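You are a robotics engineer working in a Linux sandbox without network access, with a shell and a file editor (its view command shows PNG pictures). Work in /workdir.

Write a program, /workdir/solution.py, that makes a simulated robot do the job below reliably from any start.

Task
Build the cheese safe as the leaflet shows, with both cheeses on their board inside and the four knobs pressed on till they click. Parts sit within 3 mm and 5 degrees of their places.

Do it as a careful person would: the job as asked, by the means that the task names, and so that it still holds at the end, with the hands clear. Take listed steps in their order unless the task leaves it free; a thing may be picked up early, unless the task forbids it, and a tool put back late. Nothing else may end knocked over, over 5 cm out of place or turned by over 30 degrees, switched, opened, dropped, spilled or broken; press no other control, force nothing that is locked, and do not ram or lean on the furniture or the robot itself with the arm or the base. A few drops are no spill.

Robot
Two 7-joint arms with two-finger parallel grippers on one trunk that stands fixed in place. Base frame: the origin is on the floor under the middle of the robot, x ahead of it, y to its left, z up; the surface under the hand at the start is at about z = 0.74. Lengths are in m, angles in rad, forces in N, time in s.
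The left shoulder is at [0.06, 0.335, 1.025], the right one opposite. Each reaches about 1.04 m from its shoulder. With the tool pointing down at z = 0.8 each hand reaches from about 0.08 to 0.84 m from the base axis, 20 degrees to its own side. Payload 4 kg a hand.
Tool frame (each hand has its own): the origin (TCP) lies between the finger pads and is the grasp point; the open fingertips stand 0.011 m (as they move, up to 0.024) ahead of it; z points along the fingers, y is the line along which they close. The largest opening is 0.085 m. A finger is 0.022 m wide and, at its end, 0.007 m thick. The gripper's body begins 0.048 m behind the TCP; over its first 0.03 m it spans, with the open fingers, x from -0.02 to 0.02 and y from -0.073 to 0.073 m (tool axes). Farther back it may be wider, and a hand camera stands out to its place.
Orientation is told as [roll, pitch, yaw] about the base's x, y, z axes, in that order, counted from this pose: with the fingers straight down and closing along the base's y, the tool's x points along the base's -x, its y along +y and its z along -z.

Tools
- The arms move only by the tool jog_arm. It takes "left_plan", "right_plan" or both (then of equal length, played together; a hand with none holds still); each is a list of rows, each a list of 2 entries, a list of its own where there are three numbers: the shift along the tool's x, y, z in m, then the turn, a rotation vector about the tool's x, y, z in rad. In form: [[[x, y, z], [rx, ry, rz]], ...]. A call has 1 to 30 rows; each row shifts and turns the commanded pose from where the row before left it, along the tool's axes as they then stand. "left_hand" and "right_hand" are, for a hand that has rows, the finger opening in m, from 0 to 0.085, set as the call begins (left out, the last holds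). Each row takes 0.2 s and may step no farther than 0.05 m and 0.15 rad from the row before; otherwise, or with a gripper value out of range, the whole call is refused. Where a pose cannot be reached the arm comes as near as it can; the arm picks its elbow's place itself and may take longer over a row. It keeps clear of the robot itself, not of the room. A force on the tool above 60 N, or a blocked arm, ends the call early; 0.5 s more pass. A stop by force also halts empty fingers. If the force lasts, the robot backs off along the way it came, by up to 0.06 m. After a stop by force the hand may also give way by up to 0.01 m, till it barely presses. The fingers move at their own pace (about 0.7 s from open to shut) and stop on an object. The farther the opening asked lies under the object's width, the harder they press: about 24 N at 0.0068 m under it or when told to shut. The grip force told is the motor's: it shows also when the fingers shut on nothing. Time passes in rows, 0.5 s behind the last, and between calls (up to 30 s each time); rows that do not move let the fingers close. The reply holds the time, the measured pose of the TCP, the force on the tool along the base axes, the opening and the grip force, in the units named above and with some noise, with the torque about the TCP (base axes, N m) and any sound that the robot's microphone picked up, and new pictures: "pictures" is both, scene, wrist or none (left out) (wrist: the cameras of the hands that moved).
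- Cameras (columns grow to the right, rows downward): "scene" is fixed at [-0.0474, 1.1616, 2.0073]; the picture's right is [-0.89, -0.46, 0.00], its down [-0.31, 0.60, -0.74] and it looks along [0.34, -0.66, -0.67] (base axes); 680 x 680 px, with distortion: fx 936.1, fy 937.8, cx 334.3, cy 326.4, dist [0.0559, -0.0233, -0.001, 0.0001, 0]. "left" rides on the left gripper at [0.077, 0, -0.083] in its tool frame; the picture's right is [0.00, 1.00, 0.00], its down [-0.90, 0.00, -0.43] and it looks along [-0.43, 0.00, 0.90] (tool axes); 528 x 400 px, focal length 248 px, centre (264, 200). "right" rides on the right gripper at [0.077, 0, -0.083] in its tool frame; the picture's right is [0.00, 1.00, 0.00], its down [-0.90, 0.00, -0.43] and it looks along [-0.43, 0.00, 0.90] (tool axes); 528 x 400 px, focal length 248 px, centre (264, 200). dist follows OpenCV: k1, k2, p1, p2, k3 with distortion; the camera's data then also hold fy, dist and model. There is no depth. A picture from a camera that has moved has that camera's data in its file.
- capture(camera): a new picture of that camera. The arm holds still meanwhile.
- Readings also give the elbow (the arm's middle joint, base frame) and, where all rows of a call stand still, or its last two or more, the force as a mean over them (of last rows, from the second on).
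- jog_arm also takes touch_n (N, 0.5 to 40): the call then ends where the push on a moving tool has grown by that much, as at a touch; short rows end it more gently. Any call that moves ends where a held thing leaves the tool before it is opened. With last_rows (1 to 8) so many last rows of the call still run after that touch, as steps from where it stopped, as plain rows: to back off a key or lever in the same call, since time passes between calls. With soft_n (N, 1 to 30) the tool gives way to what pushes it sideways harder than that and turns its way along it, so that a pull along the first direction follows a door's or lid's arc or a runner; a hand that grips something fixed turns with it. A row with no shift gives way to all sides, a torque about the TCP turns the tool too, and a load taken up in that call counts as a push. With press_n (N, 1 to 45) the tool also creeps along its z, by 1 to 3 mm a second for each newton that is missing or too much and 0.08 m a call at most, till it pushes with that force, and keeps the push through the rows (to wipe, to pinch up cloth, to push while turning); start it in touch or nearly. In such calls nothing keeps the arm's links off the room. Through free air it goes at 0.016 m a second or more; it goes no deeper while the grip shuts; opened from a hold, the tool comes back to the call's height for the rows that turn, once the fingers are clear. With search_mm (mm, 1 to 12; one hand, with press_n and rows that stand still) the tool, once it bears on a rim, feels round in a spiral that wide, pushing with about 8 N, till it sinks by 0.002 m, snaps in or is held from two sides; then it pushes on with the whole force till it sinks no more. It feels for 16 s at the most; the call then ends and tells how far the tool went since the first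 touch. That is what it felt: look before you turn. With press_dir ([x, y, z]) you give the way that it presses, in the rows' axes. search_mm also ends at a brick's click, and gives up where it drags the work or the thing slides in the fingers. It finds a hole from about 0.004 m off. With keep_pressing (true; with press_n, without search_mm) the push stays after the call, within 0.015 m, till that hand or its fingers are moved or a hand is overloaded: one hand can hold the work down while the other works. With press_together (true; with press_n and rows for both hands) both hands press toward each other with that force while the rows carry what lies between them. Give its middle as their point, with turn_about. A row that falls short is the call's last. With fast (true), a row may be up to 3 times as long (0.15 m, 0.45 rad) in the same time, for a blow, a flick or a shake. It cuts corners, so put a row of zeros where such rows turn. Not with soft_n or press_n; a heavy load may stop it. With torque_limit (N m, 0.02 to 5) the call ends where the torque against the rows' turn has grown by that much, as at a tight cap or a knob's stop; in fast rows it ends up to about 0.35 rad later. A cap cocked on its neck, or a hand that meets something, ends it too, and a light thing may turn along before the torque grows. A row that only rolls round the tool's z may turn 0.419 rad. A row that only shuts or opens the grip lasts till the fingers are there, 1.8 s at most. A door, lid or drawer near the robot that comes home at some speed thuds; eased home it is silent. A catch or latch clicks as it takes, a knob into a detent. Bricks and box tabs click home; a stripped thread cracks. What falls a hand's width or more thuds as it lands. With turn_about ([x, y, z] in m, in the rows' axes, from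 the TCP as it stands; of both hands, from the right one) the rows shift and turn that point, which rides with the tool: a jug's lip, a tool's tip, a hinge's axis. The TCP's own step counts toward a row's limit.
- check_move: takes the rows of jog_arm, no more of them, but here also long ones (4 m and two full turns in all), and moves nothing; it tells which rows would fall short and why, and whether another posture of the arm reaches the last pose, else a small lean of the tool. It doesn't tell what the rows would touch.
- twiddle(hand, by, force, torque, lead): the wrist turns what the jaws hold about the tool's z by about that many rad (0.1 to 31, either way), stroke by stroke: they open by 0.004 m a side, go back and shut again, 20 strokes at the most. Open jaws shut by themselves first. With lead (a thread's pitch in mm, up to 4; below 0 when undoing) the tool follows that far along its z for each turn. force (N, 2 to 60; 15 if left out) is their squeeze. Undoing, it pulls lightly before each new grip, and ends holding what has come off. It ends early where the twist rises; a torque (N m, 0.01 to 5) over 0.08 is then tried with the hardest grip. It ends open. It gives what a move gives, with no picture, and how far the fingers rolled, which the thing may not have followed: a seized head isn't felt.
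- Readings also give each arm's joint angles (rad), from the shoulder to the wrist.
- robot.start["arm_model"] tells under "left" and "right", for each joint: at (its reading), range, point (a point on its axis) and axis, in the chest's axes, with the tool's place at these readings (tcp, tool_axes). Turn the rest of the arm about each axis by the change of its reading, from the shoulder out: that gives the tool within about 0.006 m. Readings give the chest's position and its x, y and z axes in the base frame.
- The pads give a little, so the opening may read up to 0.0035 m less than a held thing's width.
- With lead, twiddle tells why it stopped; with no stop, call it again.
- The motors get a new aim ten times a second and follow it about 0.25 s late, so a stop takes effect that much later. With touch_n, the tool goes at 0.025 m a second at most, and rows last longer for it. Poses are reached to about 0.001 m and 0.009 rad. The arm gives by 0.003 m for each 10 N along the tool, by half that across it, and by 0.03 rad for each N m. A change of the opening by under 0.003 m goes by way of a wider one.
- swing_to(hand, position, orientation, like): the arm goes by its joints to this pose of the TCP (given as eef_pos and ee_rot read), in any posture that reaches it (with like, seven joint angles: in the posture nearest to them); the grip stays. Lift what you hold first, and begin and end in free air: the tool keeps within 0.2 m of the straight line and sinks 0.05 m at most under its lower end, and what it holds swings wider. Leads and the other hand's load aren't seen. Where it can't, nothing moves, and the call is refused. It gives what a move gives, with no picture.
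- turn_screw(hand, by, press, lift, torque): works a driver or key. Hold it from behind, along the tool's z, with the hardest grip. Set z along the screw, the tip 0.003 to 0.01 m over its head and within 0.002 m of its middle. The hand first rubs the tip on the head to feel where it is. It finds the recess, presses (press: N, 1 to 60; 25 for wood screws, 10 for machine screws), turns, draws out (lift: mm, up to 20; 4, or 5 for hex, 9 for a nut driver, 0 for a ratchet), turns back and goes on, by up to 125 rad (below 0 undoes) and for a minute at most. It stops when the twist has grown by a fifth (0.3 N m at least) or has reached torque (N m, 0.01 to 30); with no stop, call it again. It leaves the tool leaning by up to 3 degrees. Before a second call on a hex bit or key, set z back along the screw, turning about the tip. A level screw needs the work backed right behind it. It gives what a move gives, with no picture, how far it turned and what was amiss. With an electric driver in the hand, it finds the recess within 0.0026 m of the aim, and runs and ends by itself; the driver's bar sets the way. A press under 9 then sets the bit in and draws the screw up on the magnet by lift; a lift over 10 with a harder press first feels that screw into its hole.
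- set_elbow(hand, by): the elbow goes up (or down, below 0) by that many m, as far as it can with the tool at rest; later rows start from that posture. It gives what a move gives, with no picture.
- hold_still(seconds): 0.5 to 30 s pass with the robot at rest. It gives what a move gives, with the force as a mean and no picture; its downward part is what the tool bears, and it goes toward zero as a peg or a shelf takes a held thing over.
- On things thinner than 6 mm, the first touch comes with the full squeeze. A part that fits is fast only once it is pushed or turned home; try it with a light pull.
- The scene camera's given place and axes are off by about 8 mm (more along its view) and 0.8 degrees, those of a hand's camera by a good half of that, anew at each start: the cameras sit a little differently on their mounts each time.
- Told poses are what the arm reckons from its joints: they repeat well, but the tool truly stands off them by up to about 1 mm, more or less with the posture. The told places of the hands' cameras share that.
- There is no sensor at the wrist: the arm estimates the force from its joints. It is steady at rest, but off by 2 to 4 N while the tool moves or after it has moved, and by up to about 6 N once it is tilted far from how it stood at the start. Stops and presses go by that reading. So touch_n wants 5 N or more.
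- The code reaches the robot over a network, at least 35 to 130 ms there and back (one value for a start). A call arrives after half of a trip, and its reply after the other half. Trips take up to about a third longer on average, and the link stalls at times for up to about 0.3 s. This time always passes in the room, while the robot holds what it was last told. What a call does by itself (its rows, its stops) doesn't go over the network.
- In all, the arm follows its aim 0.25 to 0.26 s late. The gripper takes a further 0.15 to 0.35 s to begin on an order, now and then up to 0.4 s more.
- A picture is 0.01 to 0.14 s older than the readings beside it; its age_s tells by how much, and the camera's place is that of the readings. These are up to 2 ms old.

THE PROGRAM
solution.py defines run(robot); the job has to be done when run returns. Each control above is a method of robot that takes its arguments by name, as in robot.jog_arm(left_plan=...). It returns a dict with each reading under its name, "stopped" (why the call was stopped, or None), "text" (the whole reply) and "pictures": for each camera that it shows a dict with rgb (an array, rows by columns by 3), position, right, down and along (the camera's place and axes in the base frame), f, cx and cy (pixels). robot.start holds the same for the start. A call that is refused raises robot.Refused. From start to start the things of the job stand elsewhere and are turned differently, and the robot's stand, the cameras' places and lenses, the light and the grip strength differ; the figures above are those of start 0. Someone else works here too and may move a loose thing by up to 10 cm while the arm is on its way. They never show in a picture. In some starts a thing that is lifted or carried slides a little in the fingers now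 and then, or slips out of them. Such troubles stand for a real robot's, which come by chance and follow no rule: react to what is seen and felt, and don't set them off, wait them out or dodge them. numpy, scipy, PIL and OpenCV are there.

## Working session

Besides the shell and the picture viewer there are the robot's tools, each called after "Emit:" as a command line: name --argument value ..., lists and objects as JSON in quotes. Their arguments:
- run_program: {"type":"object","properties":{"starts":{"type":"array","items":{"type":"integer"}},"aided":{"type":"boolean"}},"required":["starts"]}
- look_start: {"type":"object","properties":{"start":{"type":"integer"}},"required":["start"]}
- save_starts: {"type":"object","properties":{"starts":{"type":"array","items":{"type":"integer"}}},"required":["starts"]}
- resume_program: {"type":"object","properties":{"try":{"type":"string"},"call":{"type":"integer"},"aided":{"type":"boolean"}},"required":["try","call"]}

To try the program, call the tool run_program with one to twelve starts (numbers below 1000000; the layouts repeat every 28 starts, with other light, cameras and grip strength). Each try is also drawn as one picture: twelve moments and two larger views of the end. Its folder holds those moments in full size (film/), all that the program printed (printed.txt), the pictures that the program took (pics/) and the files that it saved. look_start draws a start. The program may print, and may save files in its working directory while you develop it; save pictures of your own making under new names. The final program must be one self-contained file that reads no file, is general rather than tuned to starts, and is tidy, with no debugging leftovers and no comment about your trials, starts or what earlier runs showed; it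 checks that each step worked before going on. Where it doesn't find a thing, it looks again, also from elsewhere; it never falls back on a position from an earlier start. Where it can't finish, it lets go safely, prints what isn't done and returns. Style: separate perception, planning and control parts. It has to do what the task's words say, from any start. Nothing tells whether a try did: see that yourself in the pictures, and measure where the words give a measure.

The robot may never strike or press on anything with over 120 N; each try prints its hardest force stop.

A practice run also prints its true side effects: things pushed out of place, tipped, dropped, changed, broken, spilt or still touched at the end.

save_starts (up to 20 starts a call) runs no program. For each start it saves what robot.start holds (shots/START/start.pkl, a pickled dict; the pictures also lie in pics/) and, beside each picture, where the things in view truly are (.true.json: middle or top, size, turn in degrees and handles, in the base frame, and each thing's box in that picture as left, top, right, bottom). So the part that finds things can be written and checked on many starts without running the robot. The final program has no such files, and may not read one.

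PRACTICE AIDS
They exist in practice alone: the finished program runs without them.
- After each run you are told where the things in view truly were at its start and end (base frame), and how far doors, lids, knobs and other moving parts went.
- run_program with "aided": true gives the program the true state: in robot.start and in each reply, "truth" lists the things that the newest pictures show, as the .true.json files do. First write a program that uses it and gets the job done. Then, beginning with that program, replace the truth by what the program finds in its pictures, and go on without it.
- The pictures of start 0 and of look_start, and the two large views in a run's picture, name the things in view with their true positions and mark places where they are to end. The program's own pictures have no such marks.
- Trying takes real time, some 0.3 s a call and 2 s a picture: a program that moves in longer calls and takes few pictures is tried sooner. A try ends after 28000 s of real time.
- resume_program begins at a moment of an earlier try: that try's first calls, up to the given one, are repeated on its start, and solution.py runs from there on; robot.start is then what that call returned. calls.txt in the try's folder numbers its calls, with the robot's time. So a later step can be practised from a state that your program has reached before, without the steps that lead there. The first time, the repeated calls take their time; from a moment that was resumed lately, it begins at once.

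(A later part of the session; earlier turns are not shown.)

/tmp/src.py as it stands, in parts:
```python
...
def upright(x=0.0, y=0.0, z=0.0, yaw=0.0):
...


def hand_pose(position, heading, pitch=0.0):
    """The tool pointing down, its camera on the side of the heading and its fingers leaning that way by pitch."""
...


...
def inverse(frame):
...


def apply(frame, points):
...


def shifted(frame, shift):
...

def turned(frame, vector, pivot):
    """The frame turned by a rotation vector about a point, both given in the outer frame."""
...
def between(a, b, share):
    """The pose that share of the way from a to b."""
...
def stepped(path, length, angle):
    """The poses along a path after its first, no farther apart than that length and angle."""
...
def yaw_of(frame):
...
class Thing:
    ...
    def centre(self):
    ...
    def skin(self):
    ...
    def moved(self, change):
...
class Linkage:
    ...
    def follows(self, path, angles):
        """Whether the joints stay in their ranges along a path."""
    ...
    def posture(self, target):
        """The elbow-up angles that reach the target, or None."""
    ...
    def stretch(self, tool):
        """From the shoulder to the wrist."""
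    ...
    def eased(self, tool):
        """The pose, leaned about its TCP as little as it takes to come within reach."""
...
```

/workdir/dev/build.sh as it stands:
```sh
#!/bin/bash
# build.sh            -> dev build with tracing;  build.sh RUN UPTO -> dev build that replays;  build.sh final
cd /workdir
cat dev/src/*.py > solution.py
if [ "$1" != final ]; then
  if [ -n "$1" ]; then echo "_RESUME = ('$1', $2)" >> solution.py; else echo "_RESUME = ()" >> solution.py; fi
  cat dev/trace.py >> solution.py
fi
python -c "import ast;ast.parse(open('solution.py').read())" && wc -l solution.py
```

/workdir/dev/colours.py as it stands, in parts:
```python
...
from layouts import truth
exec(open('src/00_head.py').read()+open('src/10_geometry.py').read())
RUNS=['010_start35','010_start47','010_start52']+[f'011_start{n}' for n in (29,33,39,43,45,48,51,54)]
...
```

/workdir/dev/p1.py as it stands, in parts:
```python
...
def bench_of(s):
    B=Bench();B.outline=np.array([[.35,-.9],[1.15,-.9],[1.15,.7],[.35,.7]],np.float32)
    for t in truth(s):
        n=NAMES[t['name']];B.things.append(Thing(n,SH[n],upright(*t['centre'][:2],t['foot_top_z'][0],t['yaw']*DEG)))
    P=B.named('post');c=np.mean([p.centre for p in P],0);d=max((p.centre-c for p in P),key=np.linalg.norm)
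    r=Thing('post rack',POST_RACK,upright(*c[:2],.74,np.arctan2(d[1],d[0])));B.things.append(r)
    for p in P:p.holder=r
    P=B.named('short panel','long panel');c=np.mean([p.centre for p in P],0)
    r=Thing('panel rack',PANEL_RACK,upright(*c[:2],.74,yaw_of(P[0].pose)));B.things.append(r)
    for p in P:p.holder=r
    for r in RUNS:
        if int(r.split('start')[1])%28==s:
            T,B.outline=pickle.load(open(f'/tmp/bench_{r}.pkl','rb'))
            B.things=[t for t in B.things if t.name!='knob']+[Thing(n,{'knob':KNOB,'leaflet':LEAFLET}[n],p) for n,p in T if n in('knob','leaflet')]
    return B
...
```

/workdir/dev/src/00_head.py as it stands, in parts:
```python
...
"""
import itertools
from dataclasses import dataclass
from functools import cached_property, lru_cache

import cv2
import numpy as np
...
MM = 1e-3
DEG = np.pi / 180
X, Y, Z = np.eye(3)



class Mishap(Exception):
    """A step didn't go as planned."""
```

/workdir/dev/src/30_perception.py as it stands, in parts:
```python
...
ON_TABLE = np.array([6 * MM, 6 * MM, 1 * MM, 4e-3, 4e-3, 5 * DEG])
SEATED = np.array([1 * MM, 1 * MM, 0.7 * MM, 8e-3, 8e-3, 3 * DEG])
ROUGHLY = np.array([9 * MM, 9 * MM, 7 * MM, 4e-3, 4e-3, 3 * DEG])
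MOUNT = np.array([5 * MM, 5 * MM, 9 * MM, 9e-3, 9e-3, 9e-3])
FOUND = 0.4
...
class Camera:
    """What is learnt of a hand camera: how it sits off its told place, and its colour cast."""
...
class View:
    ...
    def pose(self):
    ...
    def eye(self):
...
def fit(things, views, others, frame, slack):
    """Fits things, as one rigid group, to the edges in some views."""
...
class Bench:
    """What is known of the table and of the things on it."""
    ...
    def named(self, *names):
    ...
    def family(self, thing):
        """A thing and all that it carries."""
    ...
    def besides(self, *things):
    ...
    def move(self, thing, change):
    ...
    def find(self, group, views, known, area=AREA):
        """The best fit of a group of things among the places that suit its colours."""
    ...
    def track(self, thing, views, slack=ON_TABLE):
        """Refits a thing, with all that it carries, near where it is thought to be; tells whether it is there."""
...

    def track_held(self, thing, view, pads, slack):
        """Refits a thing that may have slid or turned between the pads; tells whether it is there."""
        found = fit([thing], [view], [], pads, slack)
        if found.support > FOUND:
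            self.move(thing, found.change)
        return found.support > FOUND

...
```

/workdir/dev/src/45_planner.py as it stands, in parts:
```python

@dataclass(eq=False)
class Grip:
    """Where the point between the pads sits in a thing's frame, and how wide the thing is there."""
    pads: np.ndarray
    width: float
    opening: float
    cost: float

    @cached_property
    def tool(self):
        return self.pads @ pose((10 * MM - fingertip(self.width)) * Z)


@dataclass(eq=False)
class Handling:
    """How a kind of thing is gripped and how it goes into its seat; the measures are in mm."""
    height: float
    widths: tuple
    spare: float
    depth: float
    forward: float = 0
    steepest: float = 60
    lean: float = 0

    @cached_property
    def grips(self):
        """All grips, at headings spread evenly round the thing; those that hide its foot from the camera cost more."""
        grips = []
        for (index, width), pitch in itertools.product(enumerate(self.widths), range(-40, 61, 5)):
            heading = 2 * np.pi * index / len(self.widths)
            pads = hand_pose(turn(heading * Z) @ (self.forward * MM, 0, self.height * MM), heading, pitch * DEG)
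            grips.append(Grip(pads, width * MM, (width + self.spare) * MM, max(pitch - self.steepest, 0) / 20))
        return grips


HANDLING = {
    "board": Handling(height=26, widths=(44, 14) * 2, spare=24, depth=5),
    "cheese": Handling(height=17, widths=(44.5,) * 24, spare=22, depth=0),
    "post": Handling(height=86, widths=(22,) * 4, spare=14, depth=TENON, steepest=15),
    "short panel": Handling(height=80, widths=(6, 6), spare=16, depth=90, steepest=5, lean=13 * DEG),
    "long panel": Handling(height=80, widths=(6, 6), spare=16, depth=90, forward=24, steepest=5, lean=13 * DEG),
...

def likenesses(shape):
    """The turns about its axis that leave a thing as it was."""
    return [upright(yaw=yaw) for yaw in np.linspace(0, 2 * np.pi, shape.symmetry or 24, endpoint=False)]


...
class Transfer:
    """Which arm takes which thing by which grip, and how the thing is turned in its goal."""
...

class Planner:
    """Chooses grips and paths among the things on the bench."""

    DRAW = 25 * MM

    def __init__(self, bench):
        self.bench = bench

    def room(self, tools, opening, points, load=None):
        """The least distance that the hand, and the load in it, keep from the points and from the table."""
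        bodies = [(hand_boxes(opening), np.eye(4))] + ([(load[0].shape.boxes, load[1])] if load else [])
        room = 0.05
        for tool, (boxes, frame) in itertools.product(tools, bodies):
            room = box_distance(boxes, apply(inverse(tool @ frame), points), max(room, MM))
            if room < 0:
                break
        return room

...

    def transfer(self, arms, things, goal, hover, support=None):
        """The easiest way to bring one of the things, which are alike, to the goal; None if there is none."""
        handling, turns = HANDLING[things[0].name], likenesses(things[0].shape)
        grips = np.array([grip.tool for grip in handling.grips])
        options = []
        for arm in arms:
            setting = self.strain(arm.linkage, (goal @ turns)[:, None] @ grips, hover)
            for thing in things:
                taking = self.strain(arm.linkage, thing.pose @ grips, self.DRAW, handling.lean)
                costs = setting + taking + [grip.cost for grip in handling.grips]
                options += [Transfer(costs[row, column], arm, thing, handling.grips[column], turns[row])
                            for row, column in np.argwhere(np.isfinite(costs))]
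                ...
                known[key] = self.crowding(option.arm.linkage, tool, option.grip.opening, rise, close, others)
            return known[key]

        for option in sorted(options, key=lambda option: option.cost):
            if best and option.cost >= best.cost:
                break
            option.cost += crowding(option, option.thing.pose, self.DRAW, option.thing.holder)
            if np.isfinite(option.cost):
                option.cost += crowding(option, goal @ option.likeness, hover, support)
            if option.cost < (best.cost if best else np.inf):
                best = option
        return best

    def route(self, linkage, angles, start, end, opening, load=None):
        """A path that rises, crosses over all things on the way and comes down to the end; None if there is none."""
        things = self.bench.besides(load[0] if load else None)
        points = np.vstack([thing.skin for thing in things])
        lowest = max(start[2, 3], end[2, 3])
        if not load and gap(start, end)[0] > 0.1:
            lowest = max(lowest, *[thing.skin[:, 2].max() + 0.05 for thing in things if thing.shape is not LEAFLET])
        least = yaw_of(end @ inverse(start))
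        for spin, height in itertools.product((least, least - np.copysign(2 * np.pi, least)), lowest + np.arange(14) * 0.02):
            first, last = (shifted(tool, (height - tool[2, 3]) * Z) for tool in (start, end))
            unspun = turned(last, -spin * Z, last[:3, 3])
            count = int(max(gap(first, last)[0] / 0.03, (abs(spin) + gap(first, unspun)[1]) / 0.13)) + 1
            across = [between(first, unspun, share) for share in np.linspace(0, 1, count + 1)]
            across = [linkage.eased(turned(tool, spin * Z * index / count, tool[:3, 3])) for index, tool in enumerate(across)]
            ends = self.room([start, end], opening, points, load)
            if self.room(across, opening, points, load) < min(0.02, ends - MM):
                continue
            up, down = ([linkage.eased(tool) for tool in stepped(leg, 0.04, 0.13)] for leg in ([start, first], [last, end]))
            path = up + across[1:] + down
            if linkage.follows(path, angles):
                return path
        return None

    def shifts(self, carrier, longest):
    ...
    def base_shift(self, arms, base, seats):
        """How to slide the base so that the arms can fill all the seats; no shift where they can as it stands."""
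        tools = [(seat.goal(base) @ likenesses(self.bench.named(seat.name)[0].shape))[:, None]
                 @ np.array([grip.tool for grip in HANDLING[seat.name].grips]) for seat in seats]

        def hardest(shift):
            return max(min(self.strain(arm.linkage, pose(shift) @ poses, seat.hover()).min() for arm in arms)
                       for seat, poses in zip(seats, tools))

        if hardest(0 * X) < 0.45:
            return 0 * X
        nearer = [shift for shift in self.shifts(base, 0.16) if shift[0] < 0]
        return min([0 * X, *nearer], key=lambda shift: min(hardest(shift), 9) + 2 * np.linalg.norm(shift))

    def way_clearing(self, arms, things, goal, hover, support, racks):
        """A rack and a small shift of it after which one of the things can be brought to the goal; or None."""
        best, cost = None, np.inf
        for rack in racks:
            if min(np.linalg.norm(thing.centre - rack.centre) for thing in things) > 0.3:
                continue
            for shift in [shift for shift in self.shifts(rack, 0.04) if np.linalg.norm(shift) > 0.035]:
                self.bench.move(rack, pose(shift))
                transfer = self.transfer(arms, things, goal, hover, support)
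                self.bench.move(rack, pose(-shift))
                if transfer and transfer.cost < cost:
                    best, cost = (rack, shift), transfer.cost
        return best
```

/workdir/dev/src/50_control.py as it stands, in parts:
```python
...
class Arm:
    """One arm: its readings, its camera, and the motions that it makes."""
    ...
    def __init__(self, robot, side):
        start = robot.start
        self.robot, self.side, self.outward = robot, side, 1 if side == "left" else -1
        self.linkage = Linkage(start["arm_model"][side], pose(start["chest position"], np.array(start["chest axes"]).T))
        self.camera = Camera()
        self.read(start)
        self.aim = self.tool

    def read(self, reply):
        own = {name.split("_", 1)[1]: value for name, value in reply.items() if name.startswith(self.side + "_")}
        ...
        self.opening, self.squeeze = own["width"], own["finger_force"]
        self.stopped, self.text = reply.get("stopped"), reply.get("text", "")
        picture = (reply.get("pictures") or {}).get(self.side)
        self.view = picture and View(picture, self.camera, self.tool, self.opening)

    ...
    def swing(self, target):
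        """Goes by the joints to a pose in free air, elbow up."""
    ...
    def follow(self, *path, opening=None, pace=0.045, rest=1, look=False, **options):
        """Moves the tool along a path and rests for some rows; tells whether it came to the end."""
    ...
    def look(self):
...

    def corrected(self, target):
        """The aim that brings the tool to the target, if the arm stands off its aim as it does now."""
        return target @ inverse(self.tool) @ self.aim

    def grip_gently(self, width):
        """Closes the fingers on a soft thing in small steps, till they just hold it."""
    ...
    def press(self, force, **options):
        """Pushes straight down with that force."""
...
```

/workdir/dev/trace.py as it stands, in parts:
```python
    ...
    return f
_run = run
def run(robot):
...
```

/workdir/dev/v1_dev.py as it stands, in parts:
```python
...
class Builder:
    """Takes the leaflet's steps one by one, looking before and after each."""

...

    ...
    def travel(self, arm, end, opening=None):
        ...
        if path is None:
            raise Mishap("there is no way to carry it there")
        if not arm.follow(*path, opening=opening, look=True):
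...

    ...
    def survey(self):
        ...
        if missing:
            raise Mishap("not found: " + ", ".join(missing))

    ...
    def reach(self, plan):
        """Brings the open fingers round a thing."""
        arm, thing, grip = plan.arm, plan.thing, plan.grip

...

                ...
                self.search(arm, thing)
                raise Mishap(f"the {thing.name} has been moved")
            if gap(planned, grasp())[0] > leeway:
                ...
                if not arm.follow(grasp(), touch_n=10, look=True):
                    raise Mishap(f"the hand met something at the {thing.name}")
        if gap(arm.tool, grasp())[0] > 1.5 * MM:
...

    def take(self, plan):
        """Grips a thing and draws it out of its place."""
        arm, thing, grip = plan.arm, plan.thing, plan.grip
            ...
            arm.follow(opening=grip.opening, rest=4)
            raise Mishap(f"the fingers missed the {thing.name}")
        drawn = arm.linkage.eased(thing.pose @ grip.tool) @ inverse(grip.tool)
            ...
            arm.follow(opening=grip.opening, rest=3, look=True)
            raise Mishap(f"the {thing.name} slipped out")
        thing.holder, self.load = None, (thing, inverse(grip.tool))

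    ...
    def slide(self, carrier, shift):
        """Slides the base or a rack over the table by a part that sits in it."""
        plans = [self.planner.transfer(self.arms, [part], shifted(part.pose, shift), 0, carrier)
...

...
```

```bash
cd /workdir/dev/src; python - <<'E'
import re
def sub(f,a,b,n=1):
    s=open(f).read(); assert s.count(a)>=1,(f,a); open(f,'w').write(s.replace(a,b) if n==0 else s.replace(a,b,n))

sub('00_head.py','''X, Y, Z = np.eye(3)



class Mishap(Exception):
    """A step didn't go as planned."""
''','''X, Y, Z = np.eye(3)


class Mishap(Exception):
    """A step didn't go as planned; stray is the thing, if any, that has to be searched for."""

    def __init__(self, text, stray=None):
        super().__init__(text)
        self.stray = stray
''')

# ---- perception
sub('30_perception.py','''MOUNT = np.array(''','''HELD = np.array([1.5 * MM, 0.7 * MM, 2 * MM, 6e-3, 0.015, 0.01])
SLID = np.array([5 * MM, 0.7 * MM, 6 * MM, 0.01, 0.12, 0.01])
ROLLED = np.array([1.5 * MM, 0.7 * MM, 2 * MM, 0.06, 0.02, 0.01])
MOUNT = np.array(''')
s=open('30_perception.py').read()
i=s.index('    def track_held(')
s=s[:i]+'''    def track_held(self, thing, view, pads):
        """Refits a thing that may have slid or turned between the pads; tells whether it is there."""
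        firm, slid = (fit([thing], [view], [], pads, slack) for slack in (ROLLED if thing.shape is KNOB else HELD, SLID))
        found = slid if slid.support > firm.support + 0.06 else firm
        if found.support > FOUND:
            self.move(thing, found.change)
        return found.support > FOUND

    def relocate(self, thing, views, distance):
        """Searches the views for a thing that has been moved by up to that distance; tells whether it is found."""
        group = self.family(thing)
        reach = distance + np.linalg.norm(thing.shape.size[:2]) / 2
        found = self.find(group, views, self.besides(*group), (thing.centre[:2] - reach, thing.centre[:2] + reach))
        if found.support > FOUND:
            self.move(thing, found.change)
        return found.support > FOUND

    def review(self, views):
        """Brings all that stands on the table up to date; tells which things it can't find."""
        strays = [thing for thing in self.things if thing.holder is None and not self.track(thing, views)]
        return [thing.name for thing in strays if not self.relocate(thing, views, 0.5)]
'''
open('30_perception.py','w').write(s)

# ---- planner
s=open('45_planner.py').read()
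i=s.index('@dataclass(eq=False)\nclass Seat'); j=s.index('def likenesses')
s=s[:i]+'''@dataclass(eq=False)
class Seat:
    """A place for a part: its pose on the carrier (or on the table), and the seats whose parts guide it there."""
    name: str
    carrier: Thing
    offset: np.ndarray
    guides: tuple = ()
    part: Thing = None
    done: bool = False

    @classmethod
    def of(cls, thing):
        """The place where a thing is now."""
        return cls(thing.name, thing.holder, inverse(thing.holder.pose) @ thing.pose if thing.holder else thing.pose)

    @property
    def drawn(self):
        """The pose for the part, as the leaflet draws it."""
        return self.carrier.pose @ self.offset if self.carrier else self.offset

    @property
    def goal(self):
        """The pose for the part, after where its guides really stand."""
        goal, guides = self.drawn, [guide for guide in self.guides if guide.part]
        if not guides:
            return goal
        tops = [guide.part.shape.size[2] * Z for guide in guides]
        meant = np.array([apply(guide.drawn, top) @ (1, 1j, 0) for guide, top in zip(guides, tops)])
        found = np.array([apply(guide.part.pose, top) @ (1, 1j, 0) for guide, top in zip(guides, tops)])
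        yaw = np.angle(np.vdot(meant - meant.mean(), found - found.mean()))
        shift = found.mean() - meant.mean()
        return shifted(turned(goal, yaw * Z, goal[:3, 3]), (shift.real, shift.imag, 0))

    @property
    def hover(self):
        """How far above its goal the part is clear of all that it has to pass."""
        return (HANDLING[self.name].depth + (29 if "panel" in self.name else 15)) * MM


def leaflet_steps(base):
    """The seats of each step on the leaflet; within a step, the farthest comes first."""
    def seat(name, x, y, z, yaw=0.0, guides=()):
        return Seat(name, base, upright(x * MM, y * MM, z * MM, yaw), tuple(guides))

    def panel(name, index):
        ends = posts[index - 1], posts[index]
        return seat(name, *(CORNERS[index - 1] + CORNERS[index]) / 2, BASE_TOP, (index + 1) * np.pi / 2, ends)

    eaves = BASE_TOP - TENON + POST_TOP
    board = [seat("board", 0, 0, BASE_TOP)]
    cheeses = [seat("cheese", x, 0, BASE_TOP + 8, guides=board) for x in (-34, 34)]
    posts = [seat("post", *at, BASE_TOP - TENON, index * np.pi / 2) for index, at in enumerate(CORNERS)]
    knobs = [seat("knob", *at, eaves + PLATE, guides=[post]) for at, post in zip(CORNERS, posts)]
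    steps = [board, cheeses, posts, [panel("short panel", 0), panel("short panel", 2)],
             [panel("long panel", 1), panel("long panel", 3)], [seat("roof", 0, 0, eaves, guides=posts)], knobs]
    return [sorted(step, key=lambda seat: -seat.drawn[0, 3]) for step in steps]


'''+s[j:]
s=s.replace('''    def transfer(self, arms, things, goal, hover, support=None):
        """The easiest way to bring one of the things, which are alike, to the goal; None if there is none."""
        handling, turns = HANDLING[things[0].name], likenesses(things[0].shape)
''','''    def transfer(self, arms, things, seat, hover=None):
        """The easiest way to bring one of the things, which are alike, to the seat; None if there is none."""
        goal, hover = seat.goal, seat.hover if hover is None else hover
        handling, turns = HANDLING[seat.name], likenesses(things[0].shape)
''').replace('hover, support)\n            if option.cost <','hover, seat.carrier)\n            if option.cost <')
s=s.replace('''        """A path that rises, crosses over all things on the way and comes down to the end; None if there is none."""''',
'''        """A path that rises and crosses over all things on the way, and one that comes down to the end; or None."""''')
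s=s.replace('''            path = up + across[1:] + down
            if linkage.follows(path, angles):
                return path
        return None
''','''            if linkage.follows(up + across[1:] + down, angles):
                return up + across[1:], down
        return None

    def lookouts(self, arms, point):
        """Poses from which a hand camera shows the table round a point from several sides, each with its arm."""
        points = np.vstack([thing.skin for thing in self.bench.things])
        for heading in np.array([0, 100, -100]) * DEG:
            tool = hand_pose((*point[:2], self.bench.height + 0.25), heading) @ pose(-0.06 * X)
            arm = min(arms, key=lambda arm: np.linalg.norm(arm.linkage.stretch(tool)))
            tool = arm.linkage.eased(tool)
            if arm.linkage.posture(tool) is not None and self.room([tool], 0.085, points) > 0.03:
                yield arm, tool
''')
s=s.replace('''        tools = [(seat.goal(base) @ likenesses''','''        tools = [(seat.drawn @ likenesses''').replace('poses, seat.hover()).min()','poses, seat.hover).min()')
s=s.replace('''    def way_clearing(self, arms, things, goal, hover, support, racks):
        """A rack and a small shift of it after which one of the things can be brought to the goal; or None."""''','''    def way_clearing(self, arms, things, seat, racks):
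        """A rack and a small shift of it after which one of the things can be brought to the seat; or None."""''').replace('self.transfer(arms, things, goal, hover, support)','self.transfer(arms, things, seat)')
open('45_planner.py','w').write(s)

# ---- control
sub('50_control.py','''        self.camera = Camera()
''','''        self.camera, self.sounds = Camera(), []
''')
sub('50_control.py','''        self.stopped, self.text = reply.get("stopped"), reply.get("text", "")
''','''        self.stopped = reply.get("stopped")
        self.sounds += re.findall(r"\\w+", str(reply.get("heard", "")))
''')
sub('50_control.py','''    def corrected(''','''    def lift(self, height, **options):
        """Goes straight up, or down, leaning only where the reach calls for it."""
        path = stepped([self.aim, shifted(self.aim, height * Z)], 0.02, 1)
        return self.follow(*map(self.linkage.eased, path), **options)

    def holds(self, width):
        """Whether the fingers press on something of about that width."""
        return self.squeeze > 1.5 and abs(self.opening - width) < min(width / 2, 5 * MM)

    def corrected(''')
sub('00_head.py','import itertools\n','import itertools\nimport re\n')
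E
cat > 60_job.py <<'E'


# ======================================================================================
# The job
# ======================================================================================

class Worker:
    """Both arms at the bench: getting about, and finding things."""

    SURVEYS = ((((0.62, 0.06, 1.12), 0, 25), ((0.66, 0.02, 1.04), -90, 10),
                ((0.62, -0.04, 1.02), 90, 10), ((0.56, -0.12, 1.02), -140, 0)),
               (((0.56, 0.22, 1.06), -20, 15), ((0.68, -0.1, 1.04), 10, 20),
                ((0.5, 0.05, 1.04), 140, 0), ((0.46, -0.05, 1.04), -60, 5)))

    def __init__(self, robot):
        self.arms = [Arm(robot, "left"), Arm(robot, "right")]
        self.arm = self.arms[0]
        self.bench = Bench()
        self.planner = Planner(self.bench)
        self.load = None

    def rise(self, arm):
        """Takes a hand up into free air."""
        height = self.bench.height + 0.25 - arm.aim[2, 3]
        if height > 5 * MM:
            arm.lift(height, rest=0)

    def park(self, arm):
        place = hand_pose((0.36, arm.outward * 0.56, 1.08), arm.outward * 0.6)
        if gap(arm.tool, place)[0] > 0.02:
            self.rise(arm)
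            arm.swing(place)

    def use(self, arm):
        """Makes room for one arm by parking the other."""
        self.arm = arm
        self.park(next(other for other in self.arms if other is not arm))

    def carry(self):
        """Brings the model of the held thing along with the hand, if it is still there."""
        if self.load:
            thing, hold, width = self.load
            thing.pose = self.arm.tool @ hold
            if not self.arm.holds(width):
                self.load = None
                raise Mishap(f"the {thing.name} fell out of the fingers", thing)

    def travel(self, end, opening=None):
        """Goes over all things to a pose, feeling its way down, and looks from there."""
        arm = self.arm
        route = self.planner.route(arm.linkage, arm.angles, arm.aim, end, round(opening or arm.opening, 3), self.load)
        if not self.load and (route is None or abs(arm.angles[2]) > 0.35):
            self.rise(arm)
            above = shifted(end, max(self.bench.height + 0.25 - end[2, 3], 0) * Z)
            arm.swing(arm.linkage.eased(above))
            route = [], [arm.linkage.eased(tool) for tool in stepped([above, end], 0.04, 1)]
        if route is None:
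            raise Mishap("there is no way to carry it there")
        across, down = route
        arrived = arm.follow(*across, opening=opening) and arm.follow(*down, touch_n=12, look=True)
        self.carry()
        if not arrived:
            raise Mishap(f"the {arm.side} arm was stopped on its way")

    def overview(self, survey):
        """Pictures of the whole table, from both hands."""
        views = []
        for arm, middle in zip(self.arms, (0.15, -0.3)):
            self.use(arm)
            self.rise(arm)
            for (x, y, z), heading, pitch in survey:
                arm.swing(hand_pose((x, middle + arm.outward * y, z), arm.outward * heading * DEG, pitch * DEG))
                views.append(arm.look())
        return views

    def survey(self, study):
        """Has a method of the bench study the whole table, from more sides if it misses something."""
        views = []
        for survey in self.SURVEYS:
            views += self.overview(survey)
            missing = study(views)
            if not missing:
                return
        raise Mishap("not found: " + ", ".join(missing))

    def see(self, thing):
        """Updates a thing, and what it stands in, from the last view, in which it has to be about where it was."""
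        if thing.holder:
            self.see(thing.holder)
        if not self.bench.track(thing, [self.arm.view], SEATED if thing.holder else ON_TABLE):
            raise Mishap(f"the {thing.name} isn't where it was", thing)

    def search(self, thing):
        """Looks for a thing that has been moved or dropped: from here, from round about, and then everywhere."""
        self.rise(self.arm)
        views = [self.arm.look()]
        if self.bench.refind(thing, views):
            return
        for arm, lookout in self.planner.lookouts(self.arms, thing.centre):
            self.use(arm)
            self.travel(lookout)
            views.append(arm.view)
            if self.bench.refind(thing, views):
                return
        self.survey(self.bench.review)


class Handler(Worker):
    """Takes things up and puts them into seats."""

    def reach(self, plan):
        """Brings the open fingers round a thing."""
        arm, thing, grip = plan.arm, plan.thing, plan.grip

        def grasp(rise=0.0):
            return arm.linkage.eased(shifted(thing.pose @ grip.tool, rise * Z))

        above = thing.skin[:, 2].max() - (thing.pose @ grip.pads)[2, 3] + 35 * MM
        self.use(arm)
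        self.travel(grasp(above), grip.opening)
        for rise, leeway in ((above, 12 * MM), (0, 4 * MM)):
            planned = grasp()
            self.see(thing)
            if gap(planned, grasp())[0] > leeway:
                raise Mishap(f"the {thing.name} has been moved")
            if rise:
                arm.follow(grasp(above - 20 * MM), rest=0)
                if not arm.follow(grasp(), touch_n=10, look=True):
                    raise Mishap(f"the hand met something at the {thing.name}")
        if gap(arm.tool, grasp())[0] > 1.5 * MM:
            arm.follow(arm.corrected(grasp()))

    def take(self, plan):
        """Grips a thing and draws it out of its place."""
        arm, thing, grip = plan.arm, plan.thing, plan.grip
        self.reach(plan)
        if thing.name == "cheese":
            arm.grip_gently(grip.width)
        else:
            arm.follow(opening=0, rest=6)
        if not arm.holds(grip.width):
            arm.follow(opening=grip.opening, rest=4)
            raise Mishap(f"the fingers missed the {thing.name}", thing)
        drawn = arm.linkage.eased(thing.pose @ grip.tool) @ inverse(grip.tool)
        arm.follow(arm.linkage.eased(shifted(arm.aim, Planner.DRAW * drawn[:3, 2] * np.sign(drawn[2, 2]))), pace=0.008, rest=2)
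        if not arm.holds(grip.width):
            arm.lift(0.03, rest=0)
            raise Mishap(f"the {thing.name} slipped out", thing)
        thing.holder, self.load = None, Load(thing, inverse(grip.tool), grip.width)

    def above(self, plan, seat, rise):
        """The tool's pose for the held thing that far above its goal."""
        return shifted(seat.goal @ plan.likeness @ inverse(self.load.hold), rise * Z)

    def see_seat(self, seat):
        if seat.carrier:
            self.see(seat.carrier)
        for guide in seat.guides:
            self.bench.track(guide.part, [self.arm.view], SEATED)

    def measure(self, plan, seat):
        """Measures the held thing and its seat in one view."""
        arm, thing = plan.arm, plan.thing
        self.carry()
        if not self.bench.track_held(thing, arm.view, arm.tool @ inverse(plan.grip.tool) @ plan.grip.pads):
            raise Mishap(f"the {thing.name} isn't to be made out in the hand")
        self.load = self.load._replace(hold=inverse(arm.tool) @ thing.pose)
        if thing.name != "roof":
            self.see_seat(seat)

    def line_up(self, plan, seat):
        """Carries the held thing to just above the mouth of its seat."""
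        arm, rise = plan.arm, (HANDLING[seat.name].depth + 3) * MM
        self.travel(self.above(plan, seat, seat.hover))
        self.measure(plan, seat)
        target = self.above(plan, seat, rise)
        arm.follow(shifted(target, max(arm.aim[2, 3] - target[2, 3], 0) * Z), target, pace=0.01, look=True)
        self.measure(plan, seat)
        target = self.above(plan, seat, rise)
        for _ in range(2):
            astray = (arm.tool - target)[:2] @ self.load.hold[:, 3]
            if np.linalg.norm(astray) < 0.6 * MM and gap(arm.tool, target)[1] < 0.012:
                break
            arm.follow(between(arm.aim, arm.corrected(target), 0.7))

    def still_up(self, seat):
        """How far the held thing is above its goal."""
        self.carry()
        return self.load.thing.pose[2, 3] - seat.goal[2, 3]

    def lower(self, seat):
        """Lowers the held thing into its seat; tells whether it is down."""
        arm = self.arm

        def push(force):
            arm.follow(shifted(arm.aim, -(self.still_up(seat) + 4 * MM) * Z), touch_n=force, rest=2)
            return self.still_up(seat)

        if seat.name == "cheese":
            return arm.follow(shifted(arm.aim, (1.2 * MM - self.still_up(seat)) * Z), touch_n=6)
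        if seat.name == "knob":
            heard = len(arm.sounds)
            if push(7) < 6 * MM and "snap" not in arm.sounds[heard:]:
                push(10)
            return self.still_up(seat) < 6 * MM
        if push(7) > 3 * MM:
            arm.press(12, search_mm=4)
            return self.still_up(seat) < 3 * MM or push(7) < 3 * MM
        return True

    def insert(self, plan, seat):
        """Brings the held thing into a seat and lets go of it."""
        for tries_left in (2, 1, 0):
            try:
                self.line_up(plan, seat)
                if not self.lower(seat):
                    raise Mishap(f"the {seat.name} doesn't go in")
                break
            except Mishap as mishap:
                if not (self.load and tries_left):
                    raise
                print(f"{mishap}; trying again")
                self.arm.lift(max(seat.hover - self.still_up(seat), 5 * MM), pace=0.01)
                self.carry()
                if mishap.stray:
                    self.arm.lift(0.06, look=True)
                    self.carry()
                    self.bench.refind(mishap.stray, [self.arm.view])
        plan.thing.pose, plan.thing.holder, seat.part = seat.goal, seat.carrier, plan.thing
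        self.let_go(plan)

    def let_go(self, plan):
        """Opens the fingers, draws them off the thing and looks at it."""
        arm, thing = plan.arm, plan.thing
        arm.follow(opening=plan.grip.opening, rest=5)
        self.load = None
        arm.lift(thing.skin[:, 2].max() - arm.tool[2, 3] + 58 * MM, look=True)

    def put_back(self, plan, origin):
        """Returns the held thing to where it came from, or at least sets it down without a fall."""
        try:
            self.insert(Transfer(0, plan.arm, plan.thing, plan.grip, np.eye(4)), origin)
        except Mishap:
            if not self.load:
                raise
            self.arm.lift(self.bench.height - plan.thing.skin[:, 2].min(), touch_n=6)
            self.carry()
            self.let_go(plan)
            raise Mishap(f"the {plan.thing.name} had to be set down", plan.thing) from None

    def slide(self, carrier, shift):
        """Slides the base or a rack over the table by a part that sits in it."""
        plans = [self.planner.transfer(self.arms, [part], Seat(part.name, carrier.moved(pose(shift)), Seat.of(part).offset), 0)
                 for part in self.bench.family(carrier)[1:] if part.name != "cheese"]
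        plan = min(filter(None, plans), key=lambda plan: plan.cost, default=None)
        if plan is None:
            raise Mishap(f"the {carrier.name} can't be shifted")
        self.reach(plan)
        plan.arm.follow(opening=0, rest=6)
        plan.arm.follow(shifted(plan.arm.aim, shift), pace=0.005)
        self.bench.move(carrier, pose(shift))
        self.let_go(plan)
        self.see(plan.thing)


class Builder(Handler):
    """Takes the leaflet's steps one by one, looking before and after each."""

    TRIES = 6

    def __init__(self, robot):
        super().__init__(robot)
        self.seats = []
        self.shifted_racks = []

    def make_way(self, seat, parts):
        """Slides the base nearer where the arms can't reach all seats, or a rack aside where it bars the way to a part."""
        shift = self.planner.base_shift(self.arms, seat.carrier, [other for other in self.seats if not other.done])
        if shift.any() and self.seats[0].done:
            return self.slide(seat.carrier, shift)
        racks = [rack for rack in self.bench.named("post rack", "panel rack") if rack not in self.shifted_racks]
        clearing = self.planner.way_clearing(self.arms, parts, seat, racks)
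        if clearing is None:
            raise Mishap(f"no {seat.name} can be brought to its place")
        self.shifted_racks.append(clearing[0])
        self.slide(*clearing)

    def choose(self, seat):
        """Plans how to fill a seat: with the part that is in it already, or with any loose one."""
        used = [other.part for other in self.seats]
        parts = [seat.part] if seat.part else [thing for thing in self.bench.named(seat.name) if thing not in used]
        while not (plan := self.planner.transfer(self.arms, parts, seat)):
            self.make_way(seat, parts)
        return plan

    def clicked(self, seat, sounds):
        """Whether a knob is fast, by what was heard meanwhile; a pop that isn't its own puts the other knobs in doubt."""
        fast = seat.clicked
        for sound in sounds:
            if sound == "pop" and not fast:
                for other in self.seats:
                    other.done &= other.name != "knob"
            fast = {"snap": True, "pop": False}.get(sound, fast)
        return fast

    def fill(self, seat):
        """Puts a part into a seat and checks how it sits."""
        plan = self.choose(seat)
        if seat.name == "roof" and not seat.part:
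            self.use(plan.arm)
            self.travel(shifted(seat.goal @ plan.likeness @ plan.grip.tool, 24 * MM * Z), plan.grip.opening)
            self.see_seat(seat)
        origin = Seat.of(plan.thing)
        plan.arm.sounds.clear()
        self.take(plan)
        seat.part = None
        try:
            self.insert(plan, seat)
        except Mishap:
            if self.load:
                self.put_back(plan, origin)
            raise
        self.see(seat.part)
        distance, angle = gap(seat.part.pose, seat.goal)
        if distance > 2.5 * MM or seat.part.shape.symmetry and angle > 4 * DEG:
            raise Mishap(f"the {seat.name} sits {distance / MM:.1f} mm and {angle / DEG:.1f} degrees off its place")
        if seat.name == "knob":
            seat.clicked = self.clicked(seat, plan.arm.sounds)
            if not seat.clicked:
                raise Mishap("the knob didn't click")
        seat.done = True

    def work_on(self, seat):
        """Tries to fill a seat, and after each mishap first finds out how things stand."""
        stray = None
        for attempt in range(self.TRIES):
            try:
                if stray:
                    self.search(stray)
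                elif attempt in (2, 4):
                    self.survey(self.bench.review)
                if seat is self.seats[3]:
                    self.bring_nearer(seat.carrier)
                return self.fill(seat)
            except Mishap as mishap:
                print(f"{mishap}; trying again")
                stray = mishap.stray
        raise Mishap(f"giving up on a {seat.name}")

    def bring_nearer(self, base):
        shift = self.planner.base_shift(self.arms, base, [seat for seat in self.seats if not seat.done])
        if shift.any():
            self.slide(base, shift)

    def build(self):
        self.survey(self.bench.discover)
        self.seats = sum(leaflet_steps(self.bench.named("base")[0]), [])
        for _ in range(2 * len(self.seats)):
            seat = next((seat for seat in self.seats if not seat.done), None)
            if seat:
                self.work_on(seat)


def run(robot):
    builder = Builder(robot)
    try:
        builder.build()
    except Mishap as mishap:
        print(mishap)
    for arm in builder.arms:
        builder.park(arm)
    left = [seat.name for seat in builder.seats if not seat.done] if builder.seats else list(HANDLING)
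    print("not in place: " + ", ".join(left) if left else "the cheese safe is built")
E
cat ../p1.py
```

```text
# offline: plan the whole job on the true layouts
from lib import *
import sys,os
NAMES={'cheese safe base':'base','corner post':'post','short gauze panel':'short panel','long gauze panel':'long panel','cheese board':'board','small goat cheese':'cheese','cheese safe roof':'roof','wooden knob':'knob'}
SH={'base':BASE,'post':POST,'short panel':PANELS[100],'long panel':PANELS[148],'board':BOARD,'cheese':CHEESE,'roof':ROOF,'knob':KNOB}
def bench_of(s):
    B=Bench();B.outline=np.array([[.35,-.9],[1.15,-.9],[1.15,.7],[.35,.7]],np.float32)
    for t in truth(s):
        n=NAMES[t['name']];B.things.append(Thing(n,SH[n],upright(*t['centre'][:2],t['foot_top_z'][0],t['yaw']*DEG)))
    P=B.named('post');c=np.mean([p.centre for p in P],0);d=max((p.centre-c for p in P),key=np.linalg.norm)
    r=Thing('post rack',POST_RACK,upright(*c[:2],.74,np.arctan2(d[1],d[0])));B.things.append(r)
    for p in P:p.holder=r
    P=B.named('short panel','long panel');c=np.mean([p.centre for p in P],0)
    r=Thing('panel rack',PANEL_RACK,upright(*c[:2],.74,yaw_of(P[0].pose)));B.things.append(r)
    for p in P:p.holder=r
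    for r in RUNS:
        if int(r.split('start')[1])%28==s:
            T,B.outline=pickle.load(open(f'/tmp/bench_{r}.pkl','rb'))
            B.things=[t for t in B.things if t.name!='knob']+[Thing(n,{'knob':KNOB,'leaflet':LEAFLET}[n],p) for n,p in T if n in('knob','leaflet')]
    return B
class A:
    def __init__(s,st,side):
        s.side=side;s.linkage=Linkage(st['arm_model'][side],pose(st['chest position'],np.array(st['chest axes']).T))
def pitch(g): return np.degrees(np.arcsin(g.pads[2,0]))
if __name__=='__main__':
  for s in map(int,sys.argv[1:]):
    st=pickle.load(open(f'/workdir/shots/{s}/start.pkl','rb'));arms=[A(st,'left'),A(st,'right')];B=bench_of(s);P=Planner(B);base=B.named('base')[0];out=[];t0=time.time()
    steps=leaflet_steps()
    for step in steps:
        for seat in sorted(step,key=lambda x:-x.goal(base)[0,3]):
            free=[t for t in B.named(seat.name) if t not in B.family(base)]
            if not free: continue
            T=P.transfer(arms,free,seat.goal(base),seat.hover(),base)
            if T is None:
                w=P.way_clearing(arms,free,seat.goal(base),seat.hover(),base,B.named('panel rack','post rack'))
                if w: B.move(w[0],pose(w[1]));out.append(f'[{w[0].name} {(w[1]*1e3).round()}]');T=P.transfer(arms,free,seat.goal(base),seat.hover(),base)
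            if T is None:
                out.append(seat.name[:2]+':NONE');th=free[0]
            else:
                th=T.thing;L=T.arm.linkage;a=L.eased(shifted(th.pose@T.grip.tool,P.DRAW*Z));b=shifted(seat.goal(base)@T.likeness@T.grip.tool,seat.hover()*Z)
                r=P.route(L,L.posture(a),a,b,T.grip.width,(th,inverse(T.grip.tool)))
                out.append(f'{seat.name[:2]}:{T.arm.side[0]}{pitch(T.grip):.0f}'+(f'({T.cost:.1f})' if T.cost>.5 else '')+('' if r else '!R'))
            th.pose=seat.goal(base);th.holder=base;seat.part=th
            if seat.name=='board' and 1:
                sh=P.base_shift(arms,base,[Seat(x.name,x.offset) for x in sum(steps[2:],[])]);B.move(base,pose(sh));out.append(str((sh[:2]*1e3).round()) if sh.any() else '')
    print(s,' '.join(out),f'{time.time()-t0:.0f}s',flush=True)
```

```bash
cd /workdir/dev/src; python - <<'E'
def sub(f,a,b,n=1):
    s=open(f).read(); assert s.count(a)>=1,(f,a); open(f,'w').write(s.replace(a,b) if n==0 else s.replace(a,b,n))
sub('45_planner.py','''    done: bool = False
''','''    done: bool = False
    clicked: bool = False
''')
sub('45_planner.py','''class Planner:''','''class Load(NamedTuple):
    """A thing in the hand, its pose in the tool frame and its width between the pads."""
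    thing: Thing
    hold: np.ndarray
    width: float


class Planner:''')
sub('45_planner.py','[(load[0].shape.boxes, load[1])]','[(load.thing.shape.boxes, load.hold)]')
sub('45_planner.py','besides(load[0] if load else None)','besides(load and load.thing)')
sub('00_head.py','from functools import cached_property, lru_cache\n','from functools import cached_property, lru_cache\nfrom typing import NamedTuple\n')
sub('30_perception.py','''    def review(self, views):''','''    def refind(self, thing, views, distance=0.13):
        """Searches the views for a thing that has been moved or has fallen; tells whether it is found."""
        if thing.holder:
            if not self.refind(thing.holder, views, distance):
                return False
            if self.track(thing, views, SEATED):
                return True
        elif abs(thing.skin[:, 2].min() - self.height) < 3 * MM and self.track(thing, views):
            return True
        before = thing.pose
        self.move(thing, upright(*thing.pose[:2, 3], self.height, yaw_of(thing.pose)) @ inverse(before))
        if self.relocate(thing, views, distance):
            thing.holder = None
            return True
        self.move(thing, before @ inverse(thing.pose))
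        return False

    def review(self, views):''')
sub('30_perception.py','if not self.relocate(thing, views, 0.5)]','if not self.refind(thing, views, 0.5)]')
E
cd /workdir; sed -i 's/^_run = run/_print = print\ndef print(*a):\n    _NOTES.append("MISHAP " + " ".join(map(str, a))); _print(_STATE["n"], *a)\n_take = Handler.take\ndef _t(s, plan):\n    _NOTES.append(f"PLAN {plan.thing.name} {plan.arm.side} pitch {np.arcsin(plan.grip.pads[2, 0]) \/ DEG:.0f} cost {plan.cost:.2f}"); return _take(s, plan)\nHandler.take = _t\n_lower = Handler.lower\ndef _l(s, seat):\n    r = _lower(s, seat); s.carry(); _NOTES.append(f"INSERT {seat.name} off {((s.load.thing.pose[:3, 3] - seat.goal[:3, 3]) \/ MM).round(1)}"); return r\nHandler.lower = _l\n_run = run/' dev/trace.py; dev/build.sh; python -m pyflakes solution.py 2>/dev/null | head
```

```text
1674 solution.py
```

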